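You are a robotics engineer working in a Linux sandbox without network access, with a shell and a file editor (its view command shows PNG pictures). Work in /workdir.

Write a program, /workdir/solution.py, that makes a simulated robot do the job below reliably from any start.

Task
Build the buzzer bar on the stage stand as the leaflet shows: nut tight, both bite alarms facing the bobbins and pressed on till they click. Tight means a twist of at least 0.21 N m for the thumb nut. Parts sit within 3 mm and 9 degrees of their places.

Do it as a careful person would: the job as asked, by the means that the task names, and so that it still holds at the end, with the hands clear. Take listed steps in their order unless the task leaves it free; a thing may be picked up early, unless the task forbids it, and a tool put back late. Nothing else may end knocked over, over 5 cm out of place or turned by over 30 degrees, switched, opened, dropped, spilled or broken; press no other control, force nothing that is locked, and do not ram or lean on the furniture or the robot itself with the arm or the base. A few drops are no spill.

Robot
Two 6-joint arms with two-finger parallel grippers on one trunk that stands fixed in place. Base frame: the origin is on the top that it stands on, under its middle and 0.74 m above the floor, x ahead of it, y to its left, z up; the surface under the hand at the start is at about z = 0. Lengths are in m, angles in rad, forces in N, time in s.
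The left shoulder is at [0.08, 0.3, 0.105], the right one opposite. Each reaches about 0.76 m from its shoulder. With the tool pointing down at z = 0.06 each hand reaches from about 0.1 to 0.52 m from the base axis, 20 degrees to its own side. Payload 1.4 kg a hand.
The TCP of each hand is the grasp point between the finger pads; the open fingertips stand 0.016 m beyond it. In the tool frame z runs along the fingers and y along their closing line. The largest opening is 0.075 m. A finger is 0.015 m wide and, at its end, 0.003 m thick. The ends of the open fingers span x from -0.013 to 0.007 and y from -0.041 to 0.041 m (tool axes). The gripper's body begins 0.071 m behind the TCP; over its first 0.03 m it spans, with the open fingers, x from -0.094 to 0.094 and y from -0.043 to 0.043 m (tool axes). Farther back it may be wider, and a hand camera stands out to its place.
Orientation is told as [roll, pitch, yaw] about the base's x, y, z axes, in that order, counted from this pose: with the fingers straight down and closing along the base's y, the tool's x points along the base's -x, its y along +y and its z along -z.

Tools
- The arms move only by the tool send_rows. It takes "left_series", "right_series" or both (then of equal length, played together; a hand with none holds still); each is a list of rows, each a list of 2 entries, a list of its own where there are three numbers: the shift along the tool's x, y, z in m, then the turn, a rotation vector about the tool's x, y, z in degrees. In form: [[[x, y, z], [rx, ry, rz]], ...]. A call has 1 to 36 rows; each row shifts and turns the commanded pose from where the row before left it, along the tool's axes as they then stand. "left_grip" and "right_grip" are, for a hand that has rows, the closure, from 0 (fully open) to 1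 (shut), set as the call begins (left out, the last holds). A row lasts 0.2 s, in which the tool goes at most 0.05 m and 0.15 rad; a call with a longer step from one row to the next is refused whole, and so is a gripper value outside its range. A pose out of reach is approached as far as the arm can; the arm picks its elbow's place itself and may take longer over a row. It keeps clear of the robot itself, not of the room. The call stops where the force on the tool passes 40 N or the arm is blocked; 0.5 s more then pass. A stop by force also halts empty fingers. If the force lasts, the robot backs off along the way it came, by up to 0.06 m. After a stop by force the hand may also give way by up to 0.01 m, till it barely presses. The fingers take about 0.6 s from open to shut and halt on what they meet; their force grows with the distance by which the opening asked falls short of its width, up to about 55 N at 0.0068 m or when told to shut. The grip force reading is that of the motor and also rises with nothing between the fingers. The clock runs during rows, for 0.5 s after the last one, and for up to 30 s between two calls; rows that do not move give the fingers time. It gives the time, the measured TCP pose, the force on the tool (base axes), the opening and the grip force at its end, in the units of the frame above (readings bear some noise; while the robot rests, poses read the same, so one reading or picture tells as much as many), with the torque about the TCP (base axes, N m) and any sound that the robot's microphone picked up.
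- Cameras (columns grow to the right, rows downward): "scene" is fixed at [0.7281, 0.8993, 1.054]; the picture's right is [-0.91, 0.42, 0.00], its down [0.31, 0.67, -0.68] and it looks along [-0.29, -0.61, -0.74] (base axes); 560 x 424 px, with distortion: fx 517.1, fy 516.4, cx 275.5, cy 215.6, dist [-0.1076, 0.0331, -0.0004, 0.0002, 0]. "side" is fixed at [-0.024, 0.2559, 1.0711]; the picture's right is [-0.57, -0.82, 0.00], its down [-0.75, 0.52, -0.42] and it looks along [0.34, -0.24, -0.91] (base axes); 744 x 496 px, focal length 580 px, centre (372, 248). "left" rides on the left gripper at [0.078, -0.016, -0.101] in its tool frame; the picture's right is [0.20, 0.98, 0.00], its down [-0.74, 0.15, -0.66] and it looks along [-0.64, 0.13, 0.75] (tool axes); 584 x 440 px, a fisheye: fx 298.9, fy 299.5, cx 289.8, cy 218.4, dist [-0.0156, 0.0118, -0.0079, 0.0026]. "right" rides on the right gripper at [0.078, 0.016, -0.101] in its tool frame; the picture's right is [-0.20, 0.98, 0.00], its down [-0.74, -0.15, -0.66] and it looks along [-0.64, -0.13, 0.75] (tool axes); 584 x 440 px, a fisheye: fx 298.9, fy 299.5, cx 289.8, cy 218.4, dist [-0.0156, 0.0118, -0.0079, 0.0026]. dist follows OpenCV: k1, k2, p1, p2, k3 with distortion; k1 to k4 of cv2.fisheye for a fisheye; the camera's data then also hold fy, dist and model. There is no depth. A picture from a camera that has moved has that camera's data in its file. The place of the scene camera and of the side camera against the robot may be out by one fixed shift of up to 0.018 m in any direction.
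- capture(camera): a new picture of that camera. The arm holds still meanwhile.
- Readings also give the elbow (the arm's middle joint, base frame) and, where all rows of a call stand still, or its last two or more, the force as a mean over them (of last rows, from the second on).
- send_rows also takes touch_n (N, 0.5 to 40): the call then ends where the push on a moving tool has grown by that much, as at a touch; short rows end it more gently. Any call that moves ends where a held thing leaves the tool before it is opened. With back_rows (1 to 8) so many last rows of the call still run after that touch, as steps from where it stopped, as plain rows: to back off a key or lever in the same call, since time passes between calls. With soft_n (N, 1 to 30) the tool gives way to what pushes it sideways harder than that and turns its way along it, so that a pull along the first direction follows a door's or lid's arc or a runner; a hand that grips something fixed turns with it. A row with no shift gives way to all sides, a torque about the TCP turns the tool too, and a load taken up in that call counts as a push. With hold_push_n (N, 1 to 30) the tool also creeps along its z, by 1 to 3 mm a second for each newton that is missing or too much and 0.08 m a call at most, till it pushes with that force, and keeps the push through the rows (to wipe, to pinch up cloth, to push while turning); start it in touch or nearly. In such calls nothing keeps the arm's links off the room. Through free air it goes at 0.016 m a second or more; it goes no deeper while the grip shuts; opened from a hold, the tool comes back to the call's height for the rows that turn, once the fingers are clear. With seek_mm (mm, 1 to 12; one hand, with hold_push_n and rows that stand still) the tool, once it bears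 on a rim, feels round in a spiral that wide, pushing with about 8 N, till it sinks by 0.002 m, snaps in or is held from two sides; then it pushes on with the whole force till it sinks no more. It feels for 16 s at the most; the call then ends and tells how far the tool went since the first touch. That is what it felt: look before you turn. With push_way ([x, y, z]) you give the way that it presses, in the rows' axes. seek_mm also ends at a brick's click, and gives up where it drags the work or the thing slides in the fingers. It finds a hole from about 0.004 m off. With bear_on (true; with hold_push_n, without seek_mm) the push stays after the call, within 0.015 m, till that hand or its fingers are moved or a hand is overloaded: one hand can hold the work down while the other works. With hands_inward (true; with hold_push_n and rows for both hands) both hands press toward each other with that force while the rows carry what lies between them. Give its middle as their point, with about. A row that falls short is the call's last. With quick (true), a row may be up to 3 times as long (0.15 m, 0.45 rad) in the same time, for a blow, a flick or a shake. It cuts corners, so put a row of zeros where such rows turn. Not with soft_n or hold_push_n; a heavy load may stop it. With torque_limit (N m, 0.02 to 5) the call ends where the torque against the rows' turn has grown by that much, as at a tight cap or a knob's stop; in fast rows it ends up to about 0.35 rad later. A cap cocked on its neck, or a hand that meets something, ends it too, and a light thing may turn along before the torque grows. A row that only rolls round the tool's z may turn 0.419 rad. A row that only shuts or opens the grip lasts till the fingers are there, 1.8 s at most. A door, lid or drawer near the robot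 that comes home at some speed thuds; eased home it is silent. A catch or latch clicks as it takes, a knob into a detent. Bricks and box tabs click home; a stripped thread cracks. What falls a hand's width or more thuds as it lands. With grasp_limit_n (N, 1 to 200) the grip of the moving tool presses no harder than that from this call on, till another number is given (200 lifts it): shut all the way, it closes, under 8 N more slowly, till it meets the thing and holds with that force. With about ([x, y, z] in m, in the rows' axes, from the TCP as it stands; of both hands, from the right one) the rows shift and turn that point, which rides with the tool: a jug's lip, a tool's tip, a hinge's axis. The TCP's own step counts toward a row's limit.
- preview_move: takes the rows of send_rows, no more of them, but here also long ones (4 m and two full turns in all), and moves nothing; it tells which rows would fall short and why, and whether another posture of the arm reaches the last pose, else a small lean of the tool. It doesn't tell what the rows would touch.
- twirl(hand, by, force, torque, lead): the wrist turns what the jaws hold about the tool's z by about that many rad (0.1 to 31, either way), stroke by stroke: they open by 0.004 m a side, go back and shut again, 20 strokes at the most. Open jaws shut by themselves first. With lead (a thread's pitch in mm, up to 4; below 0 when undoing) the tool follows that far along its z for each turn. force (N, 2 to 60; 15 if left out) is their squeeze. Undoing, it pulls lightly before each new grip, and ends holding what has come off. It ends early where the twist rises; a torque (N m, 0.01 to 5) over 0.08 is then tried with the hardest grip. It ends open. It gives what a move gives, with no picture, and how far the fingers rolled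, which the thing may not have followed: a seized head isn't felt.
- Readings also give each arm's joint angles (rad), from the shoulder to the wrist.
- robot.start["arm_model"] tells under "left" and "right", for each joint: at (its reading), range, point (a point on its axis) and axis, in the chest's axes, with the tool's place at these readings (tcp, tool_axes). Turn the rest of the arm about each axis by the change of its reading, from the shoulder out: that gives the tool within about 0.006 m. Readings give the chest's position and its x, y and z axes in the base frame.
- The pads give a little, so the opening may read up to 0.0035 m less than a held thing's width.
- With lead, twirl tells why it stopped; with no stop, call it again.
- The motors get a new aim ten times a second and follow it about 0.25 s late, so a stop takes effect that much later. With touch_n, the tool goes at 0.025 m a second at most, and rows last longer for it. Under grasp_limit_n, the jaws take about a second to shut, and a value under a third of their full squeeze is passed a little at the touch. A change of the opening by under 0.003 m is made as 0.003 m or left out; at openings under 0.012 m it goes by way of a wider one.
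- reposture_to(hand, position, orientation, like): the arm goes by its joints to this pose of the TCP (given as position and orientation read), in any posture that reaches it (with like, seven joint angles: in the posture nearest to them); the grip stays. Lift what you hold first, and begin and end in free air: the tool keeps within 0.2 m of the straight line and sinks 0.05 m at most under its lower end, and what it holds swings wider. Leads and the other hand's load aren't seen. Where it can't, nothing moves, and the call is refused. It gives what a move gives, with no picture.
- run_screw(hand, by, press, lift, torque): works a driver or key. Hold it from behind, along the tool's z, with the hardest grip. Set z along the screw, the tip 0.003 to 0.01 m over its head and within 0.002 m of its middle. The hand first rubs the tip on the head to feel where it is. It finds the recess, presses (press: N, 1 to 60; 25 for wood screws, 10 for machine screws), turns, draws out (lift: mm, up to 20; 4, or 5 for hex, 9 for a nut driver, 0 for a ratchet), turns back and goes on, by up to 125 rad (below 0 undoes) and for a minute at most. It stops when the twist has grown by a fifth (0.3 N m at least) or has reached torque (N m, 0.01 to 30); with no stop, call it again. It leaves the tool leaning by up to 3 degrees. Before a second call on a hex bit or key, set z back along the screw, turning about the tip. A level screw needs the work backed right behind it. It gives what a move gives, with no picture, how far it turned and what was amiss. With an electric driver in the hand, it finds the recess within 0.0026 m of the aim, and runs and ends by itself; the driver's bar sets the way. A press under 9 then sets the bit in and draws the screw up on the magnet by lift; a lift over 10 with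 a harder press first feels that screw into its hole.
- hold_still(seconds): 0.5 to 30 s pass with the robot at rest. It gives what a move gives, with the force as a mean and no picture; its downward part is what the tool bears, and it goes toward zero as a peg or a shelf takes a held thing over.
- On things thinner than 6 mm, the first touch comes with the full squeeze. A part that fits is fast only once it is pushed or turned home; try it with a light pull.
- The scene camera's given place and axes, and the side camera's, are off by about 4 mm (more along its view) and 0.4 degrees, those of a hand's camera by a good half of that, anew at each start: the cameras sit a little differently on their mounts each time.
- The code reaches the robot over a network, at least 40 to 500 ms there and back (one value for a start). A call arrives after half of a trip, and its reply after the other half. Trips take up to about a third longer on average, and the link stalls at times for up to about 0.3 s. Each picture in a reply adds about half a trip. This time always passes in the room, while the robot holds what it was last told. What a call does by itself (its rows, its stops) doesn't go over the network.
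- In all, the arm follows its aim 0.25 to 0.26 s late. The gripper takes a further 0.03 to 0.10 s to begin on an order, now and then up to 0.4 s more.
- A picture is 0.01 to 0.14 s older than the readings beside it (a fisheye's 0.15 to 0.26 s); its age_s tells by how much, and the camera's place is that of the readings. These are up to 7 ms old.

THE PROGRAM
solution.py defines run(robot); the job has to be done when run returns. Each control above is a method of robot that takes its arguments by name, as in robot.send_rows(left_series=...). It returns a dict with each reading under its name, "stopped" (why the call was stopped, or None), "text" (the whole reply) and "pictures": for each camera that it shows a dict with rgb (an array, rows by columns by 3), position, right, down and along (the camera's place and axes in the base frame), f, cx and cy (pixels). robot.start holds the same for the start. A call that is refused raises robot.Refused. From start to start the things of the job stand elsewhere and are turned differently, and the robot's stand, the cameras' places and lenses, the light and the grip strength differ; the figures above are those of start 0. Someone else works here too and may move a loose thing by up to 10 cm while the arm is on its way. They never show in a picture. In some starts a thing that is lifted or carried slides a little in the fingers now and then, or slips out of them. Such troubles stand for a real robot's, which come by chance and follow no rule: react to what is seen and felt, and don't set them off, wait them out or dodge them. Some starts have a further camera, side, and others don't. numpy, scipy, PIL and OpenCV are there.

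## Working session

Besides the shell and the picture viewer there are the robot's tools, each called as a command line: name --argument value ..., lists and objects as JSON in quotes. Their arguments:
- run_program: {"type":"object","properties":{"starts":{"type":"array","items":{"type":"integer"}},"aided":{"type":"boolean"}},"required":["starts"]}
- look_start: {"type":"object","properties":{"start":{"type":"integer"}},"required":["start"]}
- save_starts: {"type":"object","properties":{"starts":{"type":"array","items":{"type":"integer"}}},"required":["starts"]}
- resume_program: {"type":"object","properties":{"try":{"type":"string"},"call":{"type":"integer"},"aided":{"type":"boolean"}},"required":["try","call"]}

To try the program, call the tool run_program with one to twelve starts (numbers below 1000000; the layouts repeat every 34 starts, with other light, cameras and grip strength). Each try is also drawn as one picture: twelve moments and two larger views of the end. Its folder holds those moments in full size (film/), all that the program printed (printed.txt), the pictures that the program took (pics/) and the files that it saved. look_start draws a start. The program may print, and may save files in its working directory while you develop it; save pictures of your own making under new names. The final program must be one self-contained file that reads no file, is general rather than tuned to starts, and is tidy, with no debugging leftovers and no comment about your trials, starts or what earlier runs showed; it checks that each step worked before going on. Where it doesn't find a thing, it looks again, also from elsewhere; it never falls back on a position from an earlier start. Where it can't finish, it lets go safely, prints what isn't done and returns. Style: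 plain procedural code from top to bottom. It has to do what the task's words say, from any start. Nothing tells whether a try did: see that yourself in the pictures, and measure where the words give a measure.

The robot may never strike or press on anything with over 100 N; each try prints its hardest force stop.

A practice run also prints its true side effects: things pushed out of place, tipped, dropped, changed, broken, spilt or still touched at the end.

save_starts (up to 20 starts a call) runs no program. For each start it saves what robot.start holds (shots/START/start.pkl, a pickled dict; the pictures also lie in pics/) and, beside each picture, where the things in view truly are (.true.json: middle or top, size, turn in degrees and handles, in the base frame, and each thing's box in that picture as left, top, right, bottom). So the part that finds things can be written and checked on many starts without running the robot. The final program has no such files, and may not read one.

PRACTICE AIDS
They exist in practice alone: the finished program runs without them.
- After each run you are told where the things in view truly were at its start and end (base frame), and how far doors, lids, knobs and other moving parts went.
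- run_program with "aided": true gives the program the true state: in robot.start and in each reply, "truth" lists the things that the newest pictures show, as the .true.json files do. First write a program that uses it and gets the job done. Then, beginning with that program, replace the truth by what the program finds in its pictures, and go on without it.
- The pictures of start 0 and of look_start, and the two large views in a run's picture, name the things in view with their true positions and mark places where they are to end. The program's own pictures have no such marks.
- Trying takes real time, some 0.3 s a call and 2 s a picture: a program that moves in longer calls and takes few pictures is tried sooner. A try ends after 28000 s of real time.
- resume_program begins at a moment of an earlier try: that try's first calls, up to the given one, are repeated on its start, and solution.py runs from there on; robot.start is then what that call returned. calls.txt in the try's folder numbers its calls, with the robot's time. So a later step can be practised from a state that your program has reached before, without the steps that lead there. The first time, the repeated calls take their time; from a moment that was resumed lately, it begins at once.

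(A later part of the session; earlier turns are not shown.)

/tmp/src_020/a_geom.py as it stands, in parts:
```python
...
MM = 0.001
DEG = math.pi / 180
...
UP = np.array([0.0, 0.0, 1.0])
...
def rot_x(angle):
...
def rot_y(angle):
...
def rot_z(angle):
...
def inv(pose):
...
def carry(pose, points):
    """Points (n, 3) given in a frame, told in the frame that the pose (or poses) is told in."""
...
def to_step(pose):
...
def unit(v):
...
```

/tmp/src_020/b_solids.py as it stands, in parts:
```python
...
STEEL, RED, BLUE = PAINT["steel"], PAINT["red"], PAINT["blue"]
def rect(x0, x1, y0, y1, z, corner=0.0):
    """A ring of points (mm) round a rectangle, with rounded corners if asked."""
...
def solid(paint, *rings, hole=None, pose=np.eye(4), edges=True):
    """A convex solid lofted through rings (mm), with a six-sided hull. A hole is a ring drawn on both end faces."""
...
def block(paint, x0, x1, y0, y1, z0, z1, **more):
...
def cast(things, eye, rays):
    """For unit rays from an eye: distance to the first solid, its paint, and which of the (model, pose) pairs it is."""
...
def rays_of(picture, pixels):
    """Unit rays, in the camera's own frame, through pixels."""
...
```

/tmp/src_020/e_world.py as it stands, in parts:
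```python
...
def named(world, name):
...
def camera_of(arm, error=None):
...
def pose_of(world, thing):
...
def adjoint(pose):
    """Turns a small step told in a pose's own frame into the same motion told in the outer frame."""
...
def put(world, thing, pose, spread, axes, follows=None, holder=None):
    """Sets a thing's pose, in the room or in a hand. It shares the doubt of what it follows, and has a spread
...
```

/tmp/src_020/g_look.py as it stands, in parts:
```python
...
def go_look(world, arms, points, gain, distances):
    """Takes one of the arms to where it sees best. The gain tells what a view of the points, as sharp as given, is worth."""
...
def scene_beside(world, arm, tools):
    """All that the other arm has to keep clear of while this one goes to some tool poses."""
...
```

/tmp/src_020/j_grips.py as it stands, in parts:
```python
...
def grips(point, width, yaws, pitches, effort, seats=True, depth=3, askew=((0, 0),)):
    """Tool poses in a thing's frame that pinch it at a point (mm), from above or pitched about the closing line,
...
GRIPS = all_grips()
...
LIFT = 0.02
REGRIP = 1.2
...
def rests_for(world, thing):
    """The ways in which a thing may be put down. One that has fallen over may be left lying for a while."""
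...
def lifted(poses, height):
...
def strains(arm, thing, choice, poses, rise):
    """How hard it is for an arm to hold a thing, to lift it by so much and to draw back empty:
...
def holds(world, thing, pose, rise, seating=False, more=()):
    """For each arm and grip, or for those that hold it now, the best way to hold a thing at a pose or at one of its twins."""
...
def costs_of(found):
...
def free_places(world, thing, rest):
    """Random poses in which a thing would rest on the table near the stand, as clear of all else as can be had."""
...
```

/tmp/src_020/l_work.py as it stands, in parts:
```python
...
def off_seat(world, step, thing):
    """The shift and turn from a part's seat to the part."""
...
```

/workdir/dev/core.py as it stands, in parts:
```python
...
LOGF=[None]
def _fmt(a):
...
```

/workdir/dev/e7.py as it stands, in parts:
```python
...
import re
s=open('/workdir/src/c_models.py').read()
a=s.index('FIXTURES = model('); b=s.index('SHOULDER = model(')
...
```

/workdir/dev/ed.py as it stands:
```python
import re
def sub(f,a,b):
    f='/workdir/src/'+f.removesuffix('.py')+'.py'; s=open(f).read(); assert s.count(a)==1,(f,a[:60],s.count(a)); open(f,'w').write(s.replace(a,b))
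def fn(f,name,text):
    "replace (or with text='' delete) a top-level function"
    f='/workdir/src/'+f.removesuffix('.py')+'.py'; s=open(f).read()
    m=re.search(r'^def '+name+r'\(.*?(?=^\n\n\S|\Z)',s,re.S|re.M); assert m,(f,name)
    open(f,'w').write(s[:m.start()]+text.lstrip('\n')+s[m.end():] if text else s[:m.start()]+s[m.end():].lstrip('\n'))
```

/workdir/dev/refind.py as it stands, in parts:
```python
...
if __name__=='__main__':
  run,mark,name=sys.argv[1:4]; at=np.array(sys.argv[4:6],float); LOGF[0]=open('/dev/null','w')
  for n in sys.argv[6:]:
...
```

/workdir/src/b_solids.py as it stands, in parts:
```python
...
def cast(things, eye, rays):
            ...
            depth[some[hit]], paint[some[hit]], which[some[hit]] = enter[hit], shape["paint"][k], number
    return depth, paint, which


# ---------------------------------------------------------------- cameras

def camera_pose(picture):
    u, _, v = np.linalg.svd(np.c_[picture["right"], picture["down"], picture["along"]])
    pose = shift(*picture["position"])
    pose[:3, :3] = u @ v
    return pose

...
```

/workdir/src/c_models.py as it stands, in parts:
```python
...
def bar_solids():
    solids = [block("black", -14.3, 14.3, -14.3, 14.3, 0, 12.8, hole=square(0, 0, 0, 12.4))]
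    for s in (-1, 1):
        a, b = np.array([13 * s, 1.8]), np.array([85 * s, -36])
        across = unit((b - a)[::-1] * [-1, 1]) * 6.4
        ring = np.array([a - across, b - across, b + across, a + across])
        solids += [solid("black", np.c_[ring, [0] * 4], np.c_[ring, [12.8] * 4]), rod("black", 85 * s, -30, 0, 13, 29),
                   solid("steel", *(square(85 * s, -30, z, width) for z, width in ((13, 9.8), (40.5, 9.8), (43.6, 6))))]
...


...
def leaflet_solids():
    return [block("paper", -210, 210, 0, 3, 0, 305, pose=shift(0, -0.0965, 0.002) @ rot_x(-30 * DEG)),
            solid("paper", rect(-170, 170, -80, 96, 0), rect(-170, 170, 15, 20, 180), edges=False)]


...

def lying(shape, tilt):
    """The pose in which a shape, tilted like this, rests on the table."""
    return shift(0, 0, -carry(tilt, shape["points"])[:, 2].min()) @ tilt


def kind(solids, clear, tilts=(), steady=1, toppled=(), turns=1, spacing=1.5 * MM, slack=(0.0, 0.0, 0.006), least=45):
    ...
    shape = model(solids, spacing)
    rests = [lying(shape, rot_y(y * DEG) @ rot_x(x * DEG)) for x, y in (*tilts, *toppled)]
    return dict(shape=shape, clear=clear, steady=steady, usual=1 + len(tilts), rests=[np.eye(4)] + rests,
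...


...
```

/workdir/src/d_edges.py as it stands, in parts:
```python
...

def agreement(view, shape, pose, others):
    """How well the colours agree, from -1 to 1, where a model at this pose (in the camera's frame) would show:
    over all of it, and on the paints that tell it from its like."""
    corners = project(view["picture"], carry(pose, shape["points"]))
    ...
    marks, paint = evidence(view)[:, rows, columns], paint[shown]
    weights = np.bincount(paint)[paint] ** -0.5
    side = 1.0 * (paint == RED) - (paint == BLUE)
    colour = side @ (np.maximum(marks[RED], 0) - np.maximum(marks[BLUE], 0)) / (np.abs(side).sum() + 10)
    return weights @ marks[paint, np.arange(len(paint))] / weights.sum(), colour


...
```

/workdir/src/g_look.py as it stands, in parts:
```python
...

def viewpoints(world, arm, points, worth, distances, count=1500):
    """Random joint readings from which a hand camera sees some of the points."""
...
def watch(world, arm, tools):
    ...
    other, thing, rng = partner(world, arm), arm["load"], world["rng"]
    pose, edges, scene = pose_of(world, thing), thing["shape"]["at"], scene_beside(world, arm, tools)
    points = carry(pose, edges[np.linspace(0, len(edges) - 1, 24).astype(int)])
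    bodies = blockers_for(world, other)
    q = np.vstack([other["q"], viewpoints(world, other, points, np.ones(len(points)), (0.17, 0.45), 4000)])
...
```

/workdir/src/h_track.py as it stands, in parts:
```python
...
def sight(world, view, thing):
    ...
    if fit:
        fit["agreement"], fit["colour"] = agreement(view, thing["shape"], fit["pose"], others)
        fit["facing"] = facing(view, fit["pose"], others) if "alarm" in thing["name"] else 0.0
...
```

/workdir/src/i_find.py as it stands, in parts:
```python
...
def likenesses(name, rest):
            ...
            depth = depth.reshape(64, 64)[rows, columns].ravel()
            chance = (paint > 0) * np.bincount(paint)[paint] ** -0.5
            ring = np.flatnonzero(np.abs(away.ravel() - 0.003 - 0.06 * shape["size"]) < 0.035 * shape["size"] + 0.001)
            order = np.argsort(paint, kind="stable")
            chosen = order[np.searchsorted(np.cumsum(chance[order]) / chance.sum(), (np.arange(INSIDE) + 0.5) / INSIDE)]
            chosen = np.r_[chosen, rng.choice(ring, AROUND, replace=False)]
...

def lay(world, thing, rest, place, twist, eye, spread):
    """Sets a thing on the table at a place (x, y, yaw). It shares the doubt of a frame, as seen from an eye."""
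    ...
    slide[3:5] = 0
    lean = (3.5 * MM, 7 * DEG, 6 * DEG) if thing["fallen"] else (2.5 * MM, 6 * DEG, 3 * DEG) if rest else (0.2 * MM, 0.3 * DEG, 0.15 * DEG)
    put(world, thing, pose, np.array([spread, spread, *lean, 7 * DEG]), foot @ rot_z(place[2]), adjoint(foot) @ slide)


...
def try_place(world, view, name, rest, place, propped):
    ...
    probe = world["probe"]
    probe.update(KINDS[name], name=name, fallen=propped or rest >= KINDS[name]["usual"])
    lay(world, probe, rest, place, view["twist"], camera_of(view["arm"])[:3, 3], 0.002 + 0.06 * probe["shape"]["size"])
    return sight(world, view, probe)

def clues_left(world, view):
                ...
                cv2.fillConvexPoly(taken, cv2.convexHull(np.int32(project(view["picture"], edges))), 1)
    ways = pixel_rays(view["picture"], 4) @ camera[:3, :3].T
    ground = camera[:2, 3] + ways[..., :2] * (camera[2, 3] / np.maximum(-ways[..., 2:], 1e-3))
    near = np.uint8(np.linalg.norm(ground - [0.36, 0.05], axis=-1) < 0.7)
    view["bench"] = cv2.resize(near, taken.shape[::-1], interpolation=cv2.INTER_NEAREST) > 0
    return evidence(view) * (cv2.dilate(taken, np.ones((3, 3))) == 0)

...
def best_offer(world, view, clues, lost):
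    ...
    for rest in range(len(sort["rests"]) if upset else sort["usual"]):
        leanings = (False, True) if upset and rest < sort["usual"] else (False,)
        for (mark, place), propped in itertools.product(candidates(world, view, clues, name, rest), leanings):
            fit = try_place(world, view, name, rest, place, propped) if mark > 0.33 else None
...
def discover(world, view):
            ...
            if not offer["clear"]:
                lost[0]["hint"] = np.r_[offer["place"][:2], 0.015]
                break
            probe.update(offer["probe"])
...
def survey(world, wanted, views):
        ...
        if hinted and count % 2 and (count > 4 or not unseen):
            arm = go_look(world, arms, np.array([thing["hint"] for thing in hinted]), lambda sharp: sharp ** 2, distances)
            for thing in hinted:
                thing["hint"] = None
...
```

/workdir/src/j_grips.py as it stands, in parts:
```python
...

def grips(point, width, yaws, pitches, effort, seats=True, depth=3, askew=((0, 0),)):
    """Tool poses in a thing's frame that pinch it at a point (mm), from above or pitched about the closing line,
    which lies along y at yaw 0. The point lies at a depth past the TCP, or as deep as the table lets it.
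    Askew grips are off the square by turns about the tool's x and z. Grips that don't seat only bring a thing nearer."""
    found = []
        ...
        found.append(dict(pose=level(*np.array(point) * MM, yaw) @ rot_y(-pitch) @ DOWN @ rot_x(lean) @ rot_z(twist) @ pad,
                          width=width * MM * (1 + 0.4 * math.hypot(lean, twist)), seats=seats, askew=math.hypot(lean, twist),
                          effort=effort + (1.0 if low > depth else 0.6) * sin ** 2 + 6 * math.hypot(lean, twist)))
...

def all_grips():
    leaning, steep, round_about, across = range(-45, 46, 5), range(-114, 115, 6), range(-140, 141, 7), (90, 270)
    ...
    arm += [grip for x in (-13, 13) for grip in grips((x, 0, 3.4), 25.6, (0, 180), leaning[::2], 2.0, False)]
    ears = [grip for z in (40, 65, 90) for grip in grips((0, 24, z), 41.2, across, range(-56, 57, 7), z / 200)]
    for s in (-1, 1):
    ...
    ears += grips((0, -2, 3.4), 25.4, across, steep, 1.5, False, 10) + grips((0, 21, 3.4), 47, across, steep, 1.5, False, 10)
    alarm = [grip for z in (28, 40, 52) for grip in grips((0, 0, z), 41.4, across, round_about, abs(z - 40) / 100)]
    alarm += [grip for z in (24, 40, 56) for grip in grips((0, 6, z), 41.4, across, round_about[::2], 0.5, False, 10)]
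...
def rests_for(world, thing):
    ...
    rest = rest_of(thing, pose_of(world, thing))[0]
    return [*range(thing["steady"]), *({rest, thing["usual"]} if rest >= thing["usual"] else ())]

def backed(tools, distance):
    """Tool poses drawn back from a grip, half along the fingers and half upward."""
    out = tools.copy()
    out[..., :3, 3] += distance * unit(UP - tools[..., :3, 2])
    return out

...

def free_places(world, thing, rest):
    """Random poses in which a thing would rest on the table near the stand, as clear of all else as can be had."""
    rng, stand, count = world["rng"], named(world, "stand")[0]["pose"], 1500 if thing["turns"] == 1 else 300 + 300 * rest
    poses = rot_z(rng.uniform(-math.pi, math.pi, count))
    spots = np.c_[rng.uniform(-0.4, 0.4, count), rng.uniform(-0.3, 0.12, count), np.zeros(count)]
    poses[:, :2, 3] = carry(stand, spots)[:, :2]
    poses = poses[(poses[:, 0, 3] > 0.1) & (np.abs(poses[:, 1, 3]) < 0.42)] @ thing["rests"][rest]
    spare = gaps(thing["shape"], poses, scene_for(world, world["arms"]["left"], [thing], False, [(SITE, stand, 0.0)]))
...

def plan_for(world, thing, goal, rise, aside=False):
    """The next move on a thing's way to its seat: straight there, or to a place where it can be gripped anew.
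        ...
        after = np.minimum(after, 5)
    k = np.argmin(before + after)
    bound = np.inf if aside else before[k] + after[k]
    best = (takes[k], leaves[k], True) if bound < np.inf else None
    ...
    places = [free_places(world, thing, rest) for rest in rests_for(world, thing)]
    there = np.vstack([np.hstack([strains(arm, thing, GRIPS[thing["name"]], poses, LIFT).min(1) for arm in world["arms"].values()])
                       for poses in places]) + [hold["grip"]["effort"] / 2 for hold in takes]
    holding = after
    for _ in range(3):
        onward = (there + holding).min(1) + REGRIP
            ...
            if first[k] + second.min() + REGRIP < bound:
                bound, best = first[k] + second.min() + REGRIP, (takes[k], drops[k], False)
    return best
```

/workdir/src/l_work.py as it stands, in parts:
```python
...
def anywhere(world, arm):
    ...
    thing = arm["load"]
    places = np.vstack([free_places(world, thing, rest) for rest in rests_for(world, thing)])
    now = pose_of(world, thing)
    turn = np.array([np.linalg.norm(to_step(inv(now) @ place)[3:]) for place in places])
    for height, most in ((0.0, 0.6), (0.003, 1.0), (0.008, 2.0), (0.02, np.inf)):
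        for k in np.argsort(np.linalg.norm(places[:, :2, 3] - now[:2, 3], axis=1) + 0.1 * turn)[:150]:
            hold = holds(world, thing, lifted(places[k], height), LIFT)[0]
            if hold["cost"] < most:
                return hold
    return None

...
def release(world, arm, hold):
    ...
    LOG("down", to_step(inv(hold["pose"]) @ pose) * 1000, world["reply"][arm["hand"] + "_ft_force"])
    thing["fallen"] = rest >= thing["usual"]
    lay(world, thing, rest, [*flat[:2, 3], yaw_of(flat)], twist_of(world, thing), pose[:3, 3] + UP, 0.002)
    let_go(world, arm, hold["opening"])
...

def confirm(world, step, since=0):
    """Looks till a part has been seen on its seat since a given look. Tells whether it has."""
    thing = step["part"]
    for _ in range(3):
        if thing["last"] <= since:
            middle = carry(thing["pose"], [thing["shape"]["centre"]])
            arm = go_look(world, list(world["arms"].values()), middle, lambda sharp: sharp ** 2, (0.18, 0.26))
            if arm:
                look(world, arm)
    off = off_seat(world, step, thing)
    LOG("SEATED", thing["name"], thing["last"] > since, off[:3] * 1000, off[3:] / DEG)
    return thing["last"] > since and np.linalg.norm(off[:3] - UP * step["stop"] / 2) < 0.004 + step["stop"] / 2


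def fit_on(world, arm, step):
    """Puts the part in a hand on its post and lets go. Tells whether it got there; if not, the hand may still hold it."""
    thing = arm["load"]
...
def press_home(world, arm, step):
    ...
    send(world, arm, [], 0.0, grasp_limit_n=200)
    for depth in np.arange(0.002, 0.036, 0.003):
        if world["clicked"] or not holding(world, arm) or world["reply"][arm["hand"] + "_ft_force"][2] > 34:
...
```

```bash
cd /workdir && python3 - <<'E'
import sys; sys.path.insert(0,'dev')
from ed import *
sub('b_solids','''    return depth, paint, which

''','''    return depth, paint, which


def mirrored(body, eye, rays):
    """The ways in which rays from an eye glance off a (model, pose) pair."""
    depths = [np.minimum(cast([body], eye + nudge, rays)[0], 9) for nudge in np.eye(4, 3) * 1e-6]
    normals = unit(np.array(depths[:3]).T - depths[3][:, None] + 1e-12)
    return rays - 2 * (rays * normals).sum(1, keepdims=True) * normals

''')
sub('i_find','''            chance = (paint > 0) * np.bincount(paint)[paint] ** -0.5
''','''            chance = (paint > 0) * np.bincount(paint)[paint] ** -0.5
            if rest >= sort["usual"]:
                chance[(paint == STEEL) & (mirrored((shape, pose), eye, rays)[:, 2] < 0)] *= 0.05
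''')
sub('d_edges','''def agreement(view, shape, pose, others):
    """How well the colours agree, from -1 to 1, where a model at this pose (in the camera's frame) would show:
    over all of it, and on the paints that tell it from its like."""''','''def agreement(view, shape, pose, others, up=None):
    """How well the colours agree, from -1 to 1, where a model at this pose (in the camera's frame) would show:
    over all of it, and on the paints that tell it from its like. Given the way up, steel that mirrors the table hardly counts."""''')
sub('d_edges','''    weights = np.bincount(paint)[paint] ** -0.5
''','''    weights = np.bincount(paint)[paint] ** -0.5
    if up is not None:
        weights[(paint == STEEL) & (mirrored((shape, pose), np.zeros(3), rays_of(view["picture"], pixels[shown])) @ up < 0)] *= 0.05
''')
sub('h_track','''        fit["agreement"], fit["colour"] = agreement(view, thing["shape"], fit["pose"], others)''','''        up = camera_of(view["arm"])[2, :3] if thing["fallen"] else None
        fit["agreement"], fit["colour"] = agreement(view, thing["shape"], fit["pose"], others, up)''')
E
cd dev; timeout 550 python3 refind.py 020_start111 338 arm 0.229 -0.04 $(seq 61 114)
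```

```text
61 0.21 3s r5 d620 y171 m0.53 s0.65 a0.75 l106 c-0.10 | r0 d697 y-160 m0.55 s0.62 a0.78 l95 c-0.10 | r0 d707 y-142 m0.53 s0.63 a0.70 l93 c-0.10
64 0.22 1s r0 d256 y134 m0.57 s0.90 a1.00 l20 c-1.00 | r0 d248 y132 m0.57 s0.68 a1.00 l26 c-1.00 | r1 d241 y-161 m0.77 s0.44 a1.00 l262 c-0.07
65 0.27 2s r3 d4 y-179 m0.84 s0.54 a0.84 l264 c0.03 | r5 d8 y25 m0.68 s0.58 a0.10 l219 c-0.07 | r4 d16 y-156 m0.63 s0.57 a0.58 l254 c0.02
66 0.23 2s r3 d2 y-180 m0.72 s0.51 a0.61 l388 c-0.01 | r1 d1 y104 m0.60 s0.50 a0.62 l393 c-0.05 | r3 d260 y-165 m0.24 s0.74 a1.00 l109 c-0.10
67 0.24 1s r2 d726 y59 m0.53 s0.83 a0.96 l39 c-0.10 | r5 d739 y158 m0.52 s0.72 a0.75 l92 c-0.10 | r0 d766 y-13 m0.44 s0.79 a0.90 l61 c-0.10
81 0.33 2s r3 d263 y115 m0.64 s0.91 a1.00 l300 c0.37 | r4 d356 y-38 m0.62 s0.90 a1.00 l148 c-0.10 | r3 d9 y-173 m0.71 s0.78 a0.95 l296 c0.26
86 0.40 2s r2 d435 y-56 m0.75 s0.64 a0.90 l186 c0.13 | r2 d413 y-58 m0.73 s0.60 a0.97 l189 c0.08 | r2 d390 y-58 m0.73 s0.58 a1.00 l212 c0.06
87 0.41 2s r3 d406 y-159 m0.67 s0.51 a0.47 l259 c-0.03 | r3 d409 y-158 m0.60 s0.54 a0.42 l276 c-0.04 | r5 d439 y27 m0.69 s0.43 a0.38 l154 c-0.13
88 0.41 2s r2 d452 y-56 m0.73 s0.64 a0.88 l165 c0.13 | r2 d389 y-59 m0.74 s0.63 a1.00 l179 c0.12 | r2 d439 y-56 m0.70 s0.63 a0.90 l160 c0.10
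89 0.40 2s r5 d457 y31 m0.73 s0.47 a0.85 l132 c-0.04 | r2 d432 y-54 m0.75 s0.40 a0.97 l170 c-0.11 | r3 d402 y-162 m0.62 s0.53 a0.78 l232 c-0.02
90 0.39 2s r3 d424 y-153 m0.64 s0.51 a0.45 l230 c-0.05 | r1 d13 y34 m0.64 s0.49 a0.58 l87 c-0.10 | r5 d443 y39 m0.69 s0.41 a0.95 l173 c-0.12
103 0.30 2s r3 d2 y-179 m0.78 s0.48 a0.82 l273 c-0.03 | r5 d7 y37 m0.62 s0.55 a0.34 l186 c-0.05 | r3 d30 y13 m0.43 s0.64 a0.39 l207 c0.00
110 0.35 1s r4 d345 y-40 m0.66 s0.88 a1.00 l211 c0.34 | r4 d367 y-40 m0.64 s0.85 a1.00 l172 c-0.10 | r3 d255 y113 m0.73 s0.76 a1.00 l361 c0.24
112 0.29 2s r2 d359 y37 m0.62 s0.82 a1.00 l157 c0.28 | r3 d315 y115 m0.67 s0.77 a0.99 l158 c-0.10 | r3 d5 y-174 m0.70 s0.73 a0.93 l325 c0.21
113 0.29 2s r0 d360 y-56 m0.62 s0.80 a0.99 l63 c-0.10 | r2 d360 y37 m0.66 s0.75 a1.00 l248 c0.21 | r2 d265 y38 m0.68 s0.71 a1.00 l432 c0.18
```

```bash
cd /workdir/dev && cat > refind2.py <<'E'
# refind2.py run mark name views... : draws the best offer
from refind import *
run,mark,name=sys.argv[1:4]; LOGF[0]=open('/dev/null','w'); out=[]
for n in sys.argv[4:]:
    w,view,lost=staged(run,mark,n,name); clues=clues_left(w,view); C=camera_of(view['arm']); o=best_offer(w,view,clues,lost)
    if not o: print(n,None); continue
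    P=o['fit']['pose']; sh=KINDS[name]['shape']; p=view['picture']
    print(n,o['clear'],'%.2f'%o['rank'],carry(C@P,[sh['centre']])[0],(C@P)[2,:3],core._fmt(o['fit']))
    im,warp=hand0.closeup(p,carry(P,[sh['centre']])[0],sh['size']*1.8,280,up=C[2,:3]); plain=im.copy()
    hand0.draw(im,p,sh,P,[],warp,(0,255,0) if o['clear'] else (255,128,0)); cv2.putText(plain,str(n),(4,14),0,0.5,(255,255,0)); out.append((plain,im))
V.save(V.grid([r[0] for r in out]+[r[1] for r in out],len(out)))
E
python3 refind2.py 020_start111 338 arm 81 86 87 110 112 113
```

```text
81 True 2.43 [ 0.223 -0.037  0.006] [-0.802  0.043 -0.596] {sha=0.78 agr=0.94 col=0.00 see=1.00 bar=1.00 len=298 step=3.0}
86 True 2.31 [ 0.664 -0.096  0.02 ] [0.771 0.142 0.621] {sha=0.64 agr=0.84 col=0.00 see=1.00 bar=1.00 len=182 step=6.5}
87 False 1.20 [ 0.676 -0.114  0.018] [0.034 0.126 0.991] {sha=0.57 agr=0.63 col=0.00 see=1.00 bar=1.00 len=220 step=1.9}
110 True 2.44 [ 0.447 -0.173  0.013] [-0.985  0.17  -0.036] {sha=0.77 agr=0.99 col=0.00 see=1.00 bar=0.77 len=338 step=3.0}
112 True 2.38 [ 0.226 -0.037  0.008] [-0.841  0.035 -0.539] {sha=0.74 agr=0.93 col=0.00 see=1.00 bar=1.00 len=329 step=2.3}
113 True 2.31 [ 0.553 -0.089  0.016] [0.991 0.066 0.119] {sha=0.67 agr=1.00 col=0.00 see=1.00 bar=0.83 len=305 step=1.3}
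```

View /workdir/pics/a.png

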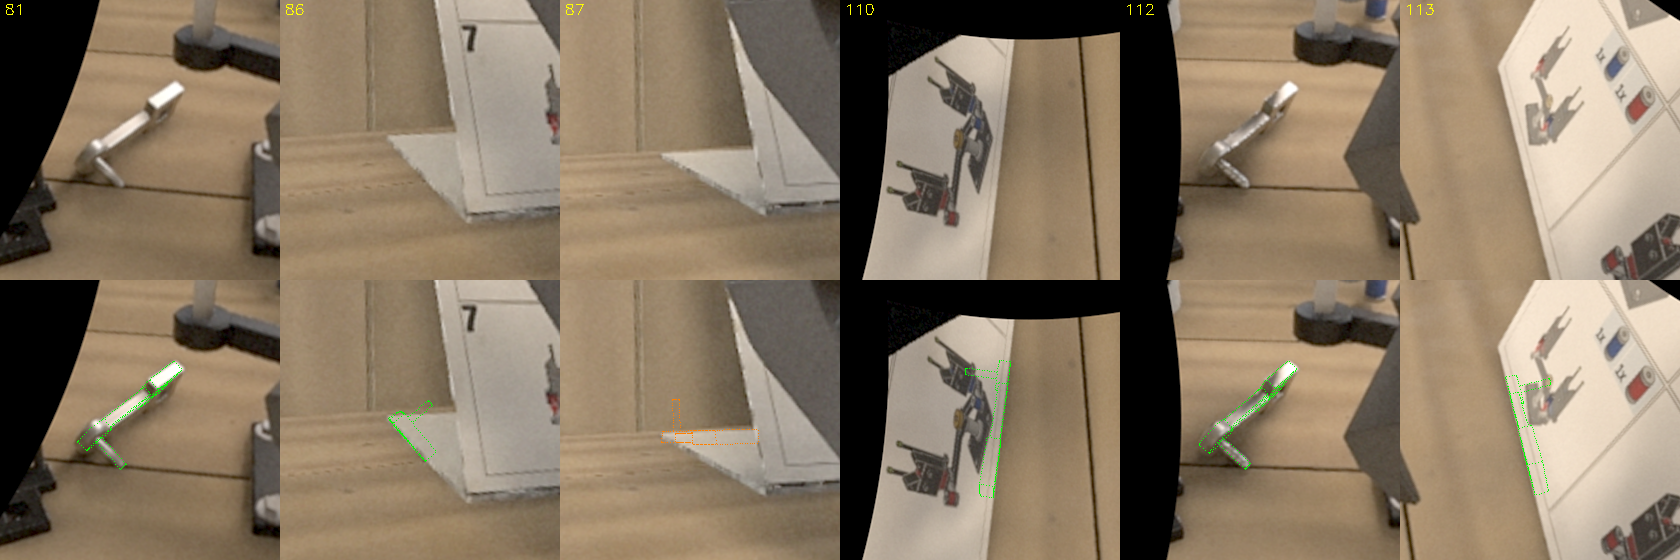

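```bash
cd /workdir && python3 - <<'E'
import sys; sys.path.insert(0,'dev')
from ed import *
# leaflet: base card, mask by rays
sub('c_models','solid("paper", rect(-170, 170, -80, 96, 0), rect(-170, 170, 15, 20, 180), edges=False)]',
 'solid("paper", rect(-170, 170, -80, 96, 0), rect(-170, 170, 15, 20, 180), edges=False),\n            block("paper", -210, 210, -92, 96, 0, 1.5, edges=False)]')
sub('i_find','''    ways = pixel_rays(view["picture"], 4) @ camera[:3, :3].T
    ground =''','''    ways = pixel_rays(view["picture"], 4) @ camera[:3, :3].T
    sheet = [(leaflet["shape"], leaflet["pose"]) for leaflet in named(world, "leaflet") if leaflet["sure"]]
    paper = np.uint8(cast(sheet, camera[:3, 3], ways.reshape(-1, 3))[1] > 0).reshape(ways.shape[:2])
    taken |= cv2.resize(cv2.dilate(paper, np.ones((3, 3))), taken.shape[::-1], interpolation=cv2.INTER_NEAREST)
    ground =''')
# hints with outline points
sub('i_find','''                lost[0]["hint"] = np.r_[offer["place"][:2], 0.015]
''','''                lost[0]["hint"] = carry(camera_of(view["arm"]) @ offer["fit"]["pose"], spread_over(lost[0], 16))
''')
sub('i_find','''            arm = go_look(world, arms, np.array([thing["hint"] for thing in hinted]), lambda sharp: sharp ** 2, distances)
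''','''            distances = np.maximum(distances, np.array([1.5, 2.2]) * hinted[0]["shape"]["size"])
            arm = go_look(world, arms, np.vstack([thing["hint"] for thing in hinted]), lambda sharp: sharp ** 2, distances)
''')
sub('g_look','''def viewpoints(''','''def spread_over(thing, count):
    """So many points, spread over a thing's edges."""
    edges = thing["shape"]["at"]
    return edges[np.linspace(0, len(edges) - 1, count).astype(int)]


def viewpoints(''')
sub('g_look','''    pose, edges, scene = pose_of(world, thing), thing["shape"]["at"], scene_beside(world, arm, tools)
    points = carry(pose, edges[np.linspace(0, len(edges) - 1, 24).astype(int)])
''','''    pose, scene = pose_of(world, thing), scene_beside(world, arm, tools)
    points = carry(pose, spread_over(thing, 24))
''')
# lean of toppled things
sub('i_find','def lay(world, thing, rest, place, twist, eye, spread):','def lay(world, thing, rest, place, twist, eye, spread, propped=False):')
sub('i_find','''    lean = (3.5 * MM, 7 * DEG, 6 * DEG) if thing["fallen"] else (2.5 * MM, 6 * DEG, 3 * DEG) if rest else (0.2 * MM, 0.3 * DEG, 0.15 * DEG)
    put(world, thing, pose, np.array([spread, spread, *lean, 7 * DEG]), foot @ rot_z(place[2]), adjoint(foot) @ slide)
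''','''    toppled = rest >= thing["usual"]
    play = (3.5, 7, 6) if propped else (1.0, 2.5, 2.5) if toppled else (2.5, 6, 3) if rest else (0.2, 0.3, 0.15)
    spread = np.r_[spread, spread, np.array(play) * [MM, DEG, DEG], 7 * DEG]
    thing["fallen"] = propped or toppled
    put(world, thing, pose, spread, foot @ rot_z(place[2]), adjoint(foot) @ slide)
''')
sub('i_find','''    probe.update(KINDS[name], name=name, fallen=propped or rest >= KINDS[name]["usual"])
    lay(world, probe, rest, place, view["twist"], camera_of(view["arm"])[:3, 3], 0.002 + 0.06 * probe["shape"]["size"])
''','''    probe.update(KINDS[name], name=name)
    lay(world, probe, rest, place, view["twist"], camera_of(view["arm"])[:3, 3], 0.002 + 0.06 * probe["shape"]["size"], propped)
''')
sub('i_find','''        leanings = (False, True) if upset and rest < sort["usual"] else (False,)
        for (mark, place), propped in itertools.product(candidates(world, view, clues, name, rest), leanings):''',
'''        for (mark, place), propped in itertools.product(candidates(world, view, clues, name, rest), {False, upset}):''')
sub('l_work','''    thing["fallen"] = rest >= thing["usual"]
''','')
# grips
sub('j_grips','''def all_grips():''','''def toppled_grips(name, tilt, point, *more):
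    """Grips on a thing that lies tilted (degrees about x, then y), at a point in its own frame."""
    rest = lying(KINDS[name]["shape"], *tilt)
    found = grips(carry(rest, [np.array(point) * MM])[0] / MM, *more, seats=False, depth=7)
    return [dict(grip, pose=inv(rest) @ grip["pose"]) for grip in found]


def all_grips():''')
sub('j_grips','''    ears = [grip for z in (40, 65, 90)''','''    for s in (-1, 1):
        arm += toppled_grips("arm", (0, 90 * s), (-7 * s, 0, 3.8), 7.3, across, (-30, -15, 0, 15, 30), 1.0)
    arm += toppled_grips("arm", (-164, 0), (0, -27, 3.5), 9.4, across, (-30, -15, 0, 15, 30), 1.0)
    arm += toppled_grips("arm", (-164, 0), (0, -58, 4), 18.6, across, (-30, -15, 0, 15, 30), 1.2)
    ears = [grip for z in (40, 65, 90)''')
sub('j_grips','''width=width * MM * (1 + 0.4 * math.hypot(lean, twist)), seats=seats, askew=math.hypot(lean, twist),''',
'''width=width * MM * (1 + 0.4 * math.hypot(lean, twist)), seats=seats and abs(pitch) < most, askew=math.hypot(lean, twist),''')
sub('j_grips','seats=True, depth=3, askew=((0, 0),)):','seats=True, depth=3, askew=((0, 0),), most=math.pi):')
sub('j_grips','''Askew grips are off the square by turns about the tool's x and z. Grips that don't seat only bring a thing nearer."""''',
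'''Askew grips are off the square by turns about the tool's x and z. Grips that don't seat, or that are pitched
    by more than the most, only bring a thing nearer."""''')
sub('j_grips','across, round_about, abs(z - 40) / 100)]','across, round_about, abs(z - 40) / 100, most=1.0)]')
sub('c_models','''def lying(shape, tilt):
    """The pose in which a shape, tilted like this, rests on the table."""
''','''def lying(shape, x, y):
    """The pose in which a shape rests on the table, tilted by some degrees about x, then y."""
    tilt = rot_y(y * DEG) @ rot_x(x * DEG)
''')
sub('c_models','[lying(shape, rot_y(y * DEG) @ rot_x(x * DEG)) for x, y in (*tilts, *toppled)]','[lying(shape, *tilt) for tilt in (*tilts, *toppled)]')
sub('j_grips','''    """Tool poses drawn back from a grip, half along the fingers and half upward."""
    out = tools.copy()
    out[..., :3, 3] += distance * unit(UP - tools[..., :3, 2])
''','''    """Tool poses drawn back from a grip, along the fingers and, unless one of them is under the other, as much upward."""
    out = tools.copy()
    out[..., :3, 3] += distance * unit(UP * np.clip(1.5 - 2 * np.abs(tools[..., 2, 1:2]), 0, 1) - tools[..., :3, 2])
''')
sub('j_grips','''def free_places(world, thing, rest):
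    """Random poses in which a thing would rest on the table near the stand, as clear of all else as can be had."""
    rng, stand, count = world["rng"], named(world, "stand")[0]["pose"], 1500 if thing["turns"] == 1 else 300 + 300 * rest
''','''def free_places(world, thing, rest):
    """Random poses in which a thing would rest like this on the table near the stand, as clear of all else as can be had."""
    rng, stand = world["rng"], named(world, "stand")[0]["pose"]
    count = 1500 if thing["turns"] == 1 else 300 if rest[2, 2] > 0.9 else 600
''')
sub('j_grips','''0.42)] @ thing["rests"][rest]''','''0.42)] @ rest''')
sub('j_grips','''    return [*range(thing["steady"]), *({rest, thing["usual"]} if rest >= thing["usual"] else ())]''',
'''    return [thing["rests"][k] for k in (*range(thing["steady"]), *({rest, thing["usual"]} if rest >= thing["usual"] else ()))]''')
sub('j_grips','''def plan_for(''','''def strains_at(world, thing, places):
    """For each of some arrays of poses on the table, all in one: how hard each arm finds each grip."""
    arms, choice = world["arms"].values(), GRIPS[thing["name"]]
    costs = np.vstack([np.hstack([strains(arm, thing, choice, poses, LIFT).min(1) for arm in arms]) for poses in places])
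    return costs + [grip["effort"] / 2 for _ in arms for grip in choice]


def plan_righting(world, thing, takes):
    """A move that leaves a flat part, which lies on its side or back, rolled so far that it tips to the next better way of lying."""
    for roll in (25, 35, 45, 110, 125):
        if math.cos(roll * DEG) > thing["pose"][2, 2] + 0.3:
            places = [lifted(free_places(world, thing, lying(thing["shape"], 0, s * roll)), 0.007) for s in (-1, 1)]
            for place in np.vstack(places)[np.argsort((strains_at(world, thing, places) + costs_of(takes)).min(1))[:5]]:
                drops = holds(world, thing, place, LIFT)
                costs = costs_of(takes) + costs_of(drops)
                if costs.min() < np.inf:
                    return takes[costs.argmin()], drops[costs.argmin()], False
    return None


def plan_for(''')
sub('j_grips','''    there = np.vstack([np.hstack([strains(arm, thing, GRIPS[thing["name"]], poses, LIFT).min(1) for arm in world["arms"].values()])
                       for poses in places]) + [hold["grip"]["effort"] / 2 for hold in takes]
    holding = after
''','''    there, holding = strains_at(world, thing, places), after
''')
sub('j_grips','''                bound, best = first[k] + second.min() + REGRIP, (takes[k], drops[k], False)
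    return best
''','''                bound, best = first[k] + second.min() + REGRIP, (takes[k], drops[k], False)
    return best
''')
sub('j_grips','''    k = np.argmin(before + after)
''','''    if thing["name"] == "arm" and thing["pose"][2, 2] < 0.5:
        return plan_righting(world, thing, takes)
    k = np.argmin(before + after)
''')
# put down any way up
sub('l_work','''    places = np.vstack([free_places(world, thing, rest) for rest in rests_for(world, thing)])
    now = pose_of(world, thing)
    turn = np.array([np.linalg.norm(to_step(inv(now) @ place)[3:]) for place in places])
    for height, most in ((0.0, 0.6), (0.003, 1.0), (0.008, 2.0), (0.02, np.inf)):
        for k in np.argsort(np.linalg.norm(places[:, :2, 3] - now[:2, 3], axis=1) + 0.1 * turn)[:150]:
            hold = holds(world, thing, lifted(places[k], height), LIFT)[0]
            if hold["cost"] < most:
                return hold
''','''    now, grip, usual = pose_of(world, thing), dict(pose=inv(thing["pose"])), rests_for(world, thing)
    for rests, height, most in ((usual, 0.0, 0.6), (usual, 0.003, 1.0), (thing["rests"], 0.003, 1.0), (usual, 0.008, 2.0),
                                (thing["rests"], 0.02, np.inf)):
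        places = [lifted(free_places(world, thing, rest), height) for rest in rests]
        places = np.vstack([poses[strains(arm, thing, [grip], poses, LIFT).min((1, 2)) < most] for poses in places])
        turn = np.array([np.linalg.norm(to_step(inv(now) @ place)[3:]) for place in places])
        for k in np.argsort(np.linalg.norm(places[:, :2, 3] - now[:2, 3], axis=1) + 0.1 * turn)[:40]:
            hold = holds(world, thing, places[k], LIFT)[0]
            if hold["cost"] < most:
                return hold
''')
sub('l_work','np.arange(0.002, 0.036, 0.003)','np.arange(0.002, 0.046, 0.003)')
fn('l_work','confirm','''
def confirm(world, step, since=0):
    """Looks till a part has been seen on its seat since a given look. Tells whether it has."""
    thing = step["part"]
    for attempt in range(4):
        if attempt:
            middle = carry(thing["pose"], [thing["shape"]["centre"]])
            arm = go_look(world, list(world["arms"].values()), middle, lambda sharp: sharp ** 2, (0.18, 0.26))
            if arm:
                look(world, arm)
        off = off_seat(world, step, thing)
        LOG("SEATED", thing["name"], thing["last"] > since, off[:3] * 1000, off[3:] / DEG)
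        if thing["last"] > since and np.hypot(*off[:2]) < 0.004 + 0.001 * attempt and -0.004 < off[2] < step["stop"] + 0.004:
            return True
    return False
''')
E
cd dev; python3 refind2.py 020_start111 338 arm 61 65 66 81 86 87 103 110 112 113; grep -n 'def yaw_of' -A3 ../src/a_geom.py
```

```text
61 True 2.20 [0.296 0.027 0.011] [ 0.977  0.065 -0.202] {sha=0.68 agr=0.98 col=0.00 see=1.00 bar=0.91 len=185 step=6.1}
65 True 2.28 [ 0.232 -0.045  0.002] [-0.962  0.092 -0.256] {sha=0.53 agr=0.83 col=0.00 see=1.00 bar=1.00 len=268 step=2.3}
66 False 1.16 [ 0.228 -0.041  0.008] [-0.933  0.039 -0.358] {sha=0.51 agr=0.62 col=0.00 see=1.00 bar=1.00 len=387 step=1.0}
81 True 2.42 [ 0.222 -0.036  0.005] [-0.852  0.045 -0.522] {sha=0.76 agr=0.94 col=0.00 see=1.00 bar=1.00 len=273 step=4.4}
86 False 1.00 [ 0.225 -0.027  0.012] [-0.999  0.015 -0.047] {sha=0.43 agr=0.96 col=0.00 see=1.00 bar=0.92 len=136 step=2.2}
87 None
103 False 1.23 [ 0.229 -0.038  0.007] [-0.93   0.058 -0.364] {sha=0.49 agr=0.82 col=0.00 see=1.00 bar=1.00 len=258 step=0.8}
110 False 1.09 [0.774 0.462 0.014] [-0.916  0.225 -0.331] {sha=0.59 agr=0.58 col=0.00 see=1.00 bar=1.00 len=72 step=4.0}
112 True 2.37 [ 0.226 -0.037  0.008] [-0.862  0.042 -0.505] {sha=0.73 agr=0.92 col=0.00 see=1.00 bar=1.00 len=314 step=4.0}
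113 True 2.33 [ 0.227 -0.036  0.008] [-0.9    0.03  -0.435] {sha=0.69 agr=0.82 col=0.00 see=1.00 bar=1.00 len=325 step=2.6}
80:def yaw_of(pose):
81-    return math.atan2(pose[1, 0] - pose[0, 1], pose[0, 0] + pose[1, 1])
82-
83-
```

View /workdir/pics/a.png

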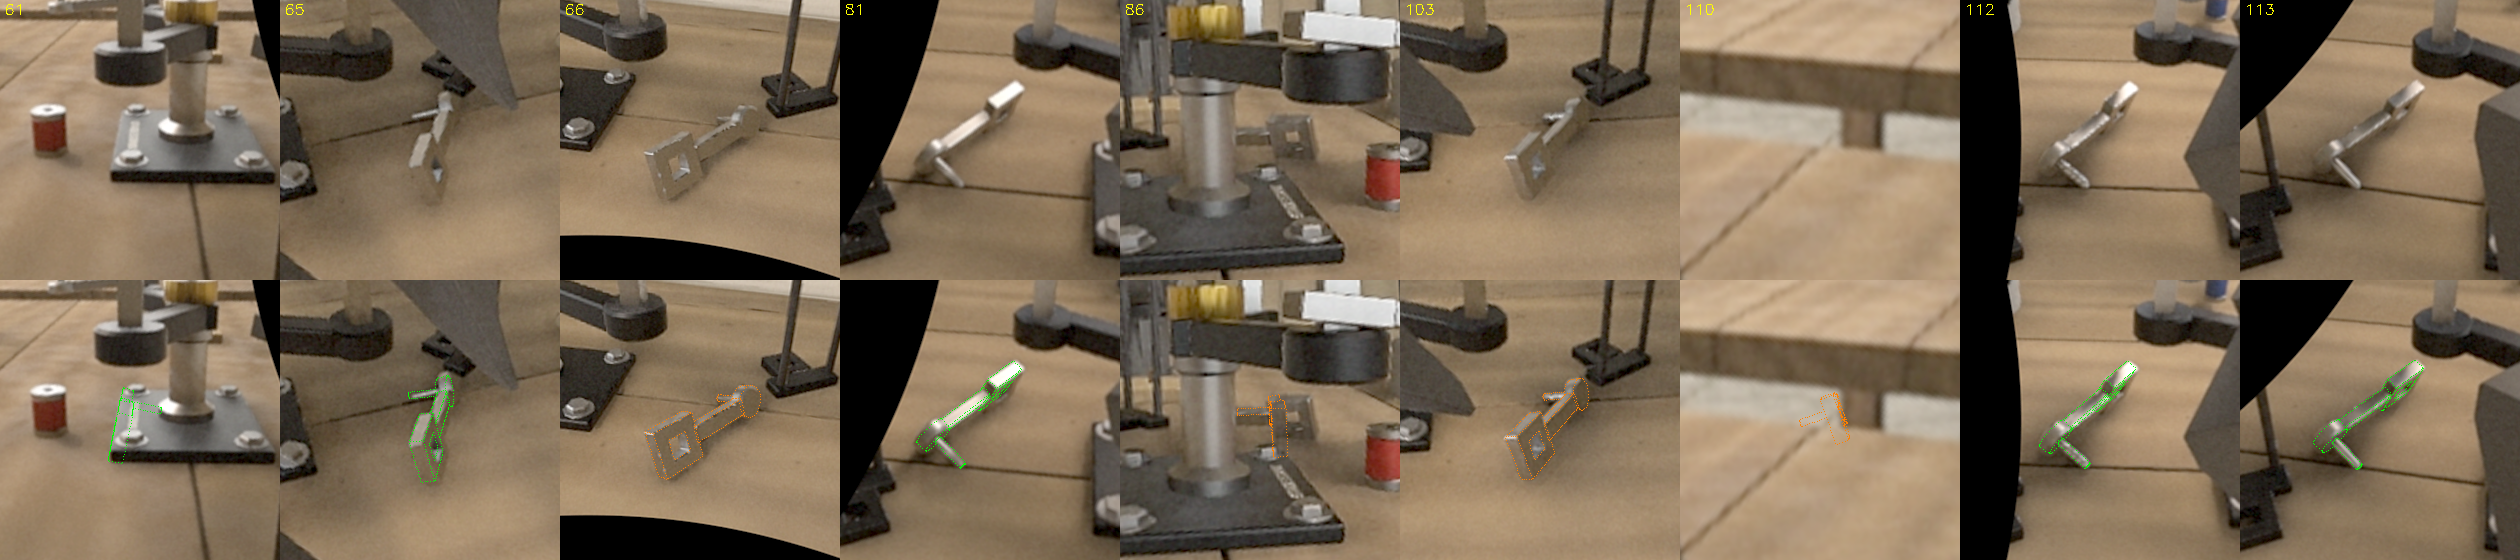

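```bash
cd /workdir; wc -l src/*; ls dev; ls -d runs/* 2>/dev/null | tail -5; ls
```

```text
      6 src/0_head.txt
      0 src/__pycache__
    146 src/a_geom.py
    169 src/b_solids.py
    152 src/c_models.py
    270 src/d_edges.py
    187 src/e_world.py
    208 src/f_motion.py
    149 src/g_look.py
     57 src/h_track.py
    359 src/i_find.py
    209 src/j_grips.py
     19 src/k_steps.py
    509 src/l_work.py
     39 src/m_run.py
   2479 total
__pycache__
accept.pkl
accept.py
aid.py
as.sh
assoc.py
ba.pkl
ba.py
bias.pkl
bias.py
build.py
cl.py
core.py
cu.py
cuat.py
data.py
det1.pkl
det1.py
det2.py
det3.py
det4.py
det5.py
det6.py
det7.py
devtail.txt
draw.py
dry.py
e1.py
e2.py
e3.py
e4.py
e5.py
e6.py
e7.py
ed.py
err.py
err2.py
err3.py
explore.py
fake.py
fing.py
fit1.py
foundstat.py
hand0.py
harness.py
jt.py
kin.py
knob.py
knob2.py
lg.sh
mot.py
ov.py
plan1.py
plan2.py
pressstat.py
refind.py
refind2.py
replay.py
risechk.py
shapes.py
stable.py
stats.pkl
stats.py
sv.py
t1.py
t2.py
t3.py
t4.py
t5.py
t6.py
t7.py
t8.py
t9.py
top.py
top2.py
tune_arm.py
view.py
why.py
runs/020_start117
runs/020_start118
runs/020_start119
runs/020_start121
runs/020_start122
dev
pics
runs
shots
solution.py
src
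start0wc: src/__pycache__: Is a directory
```

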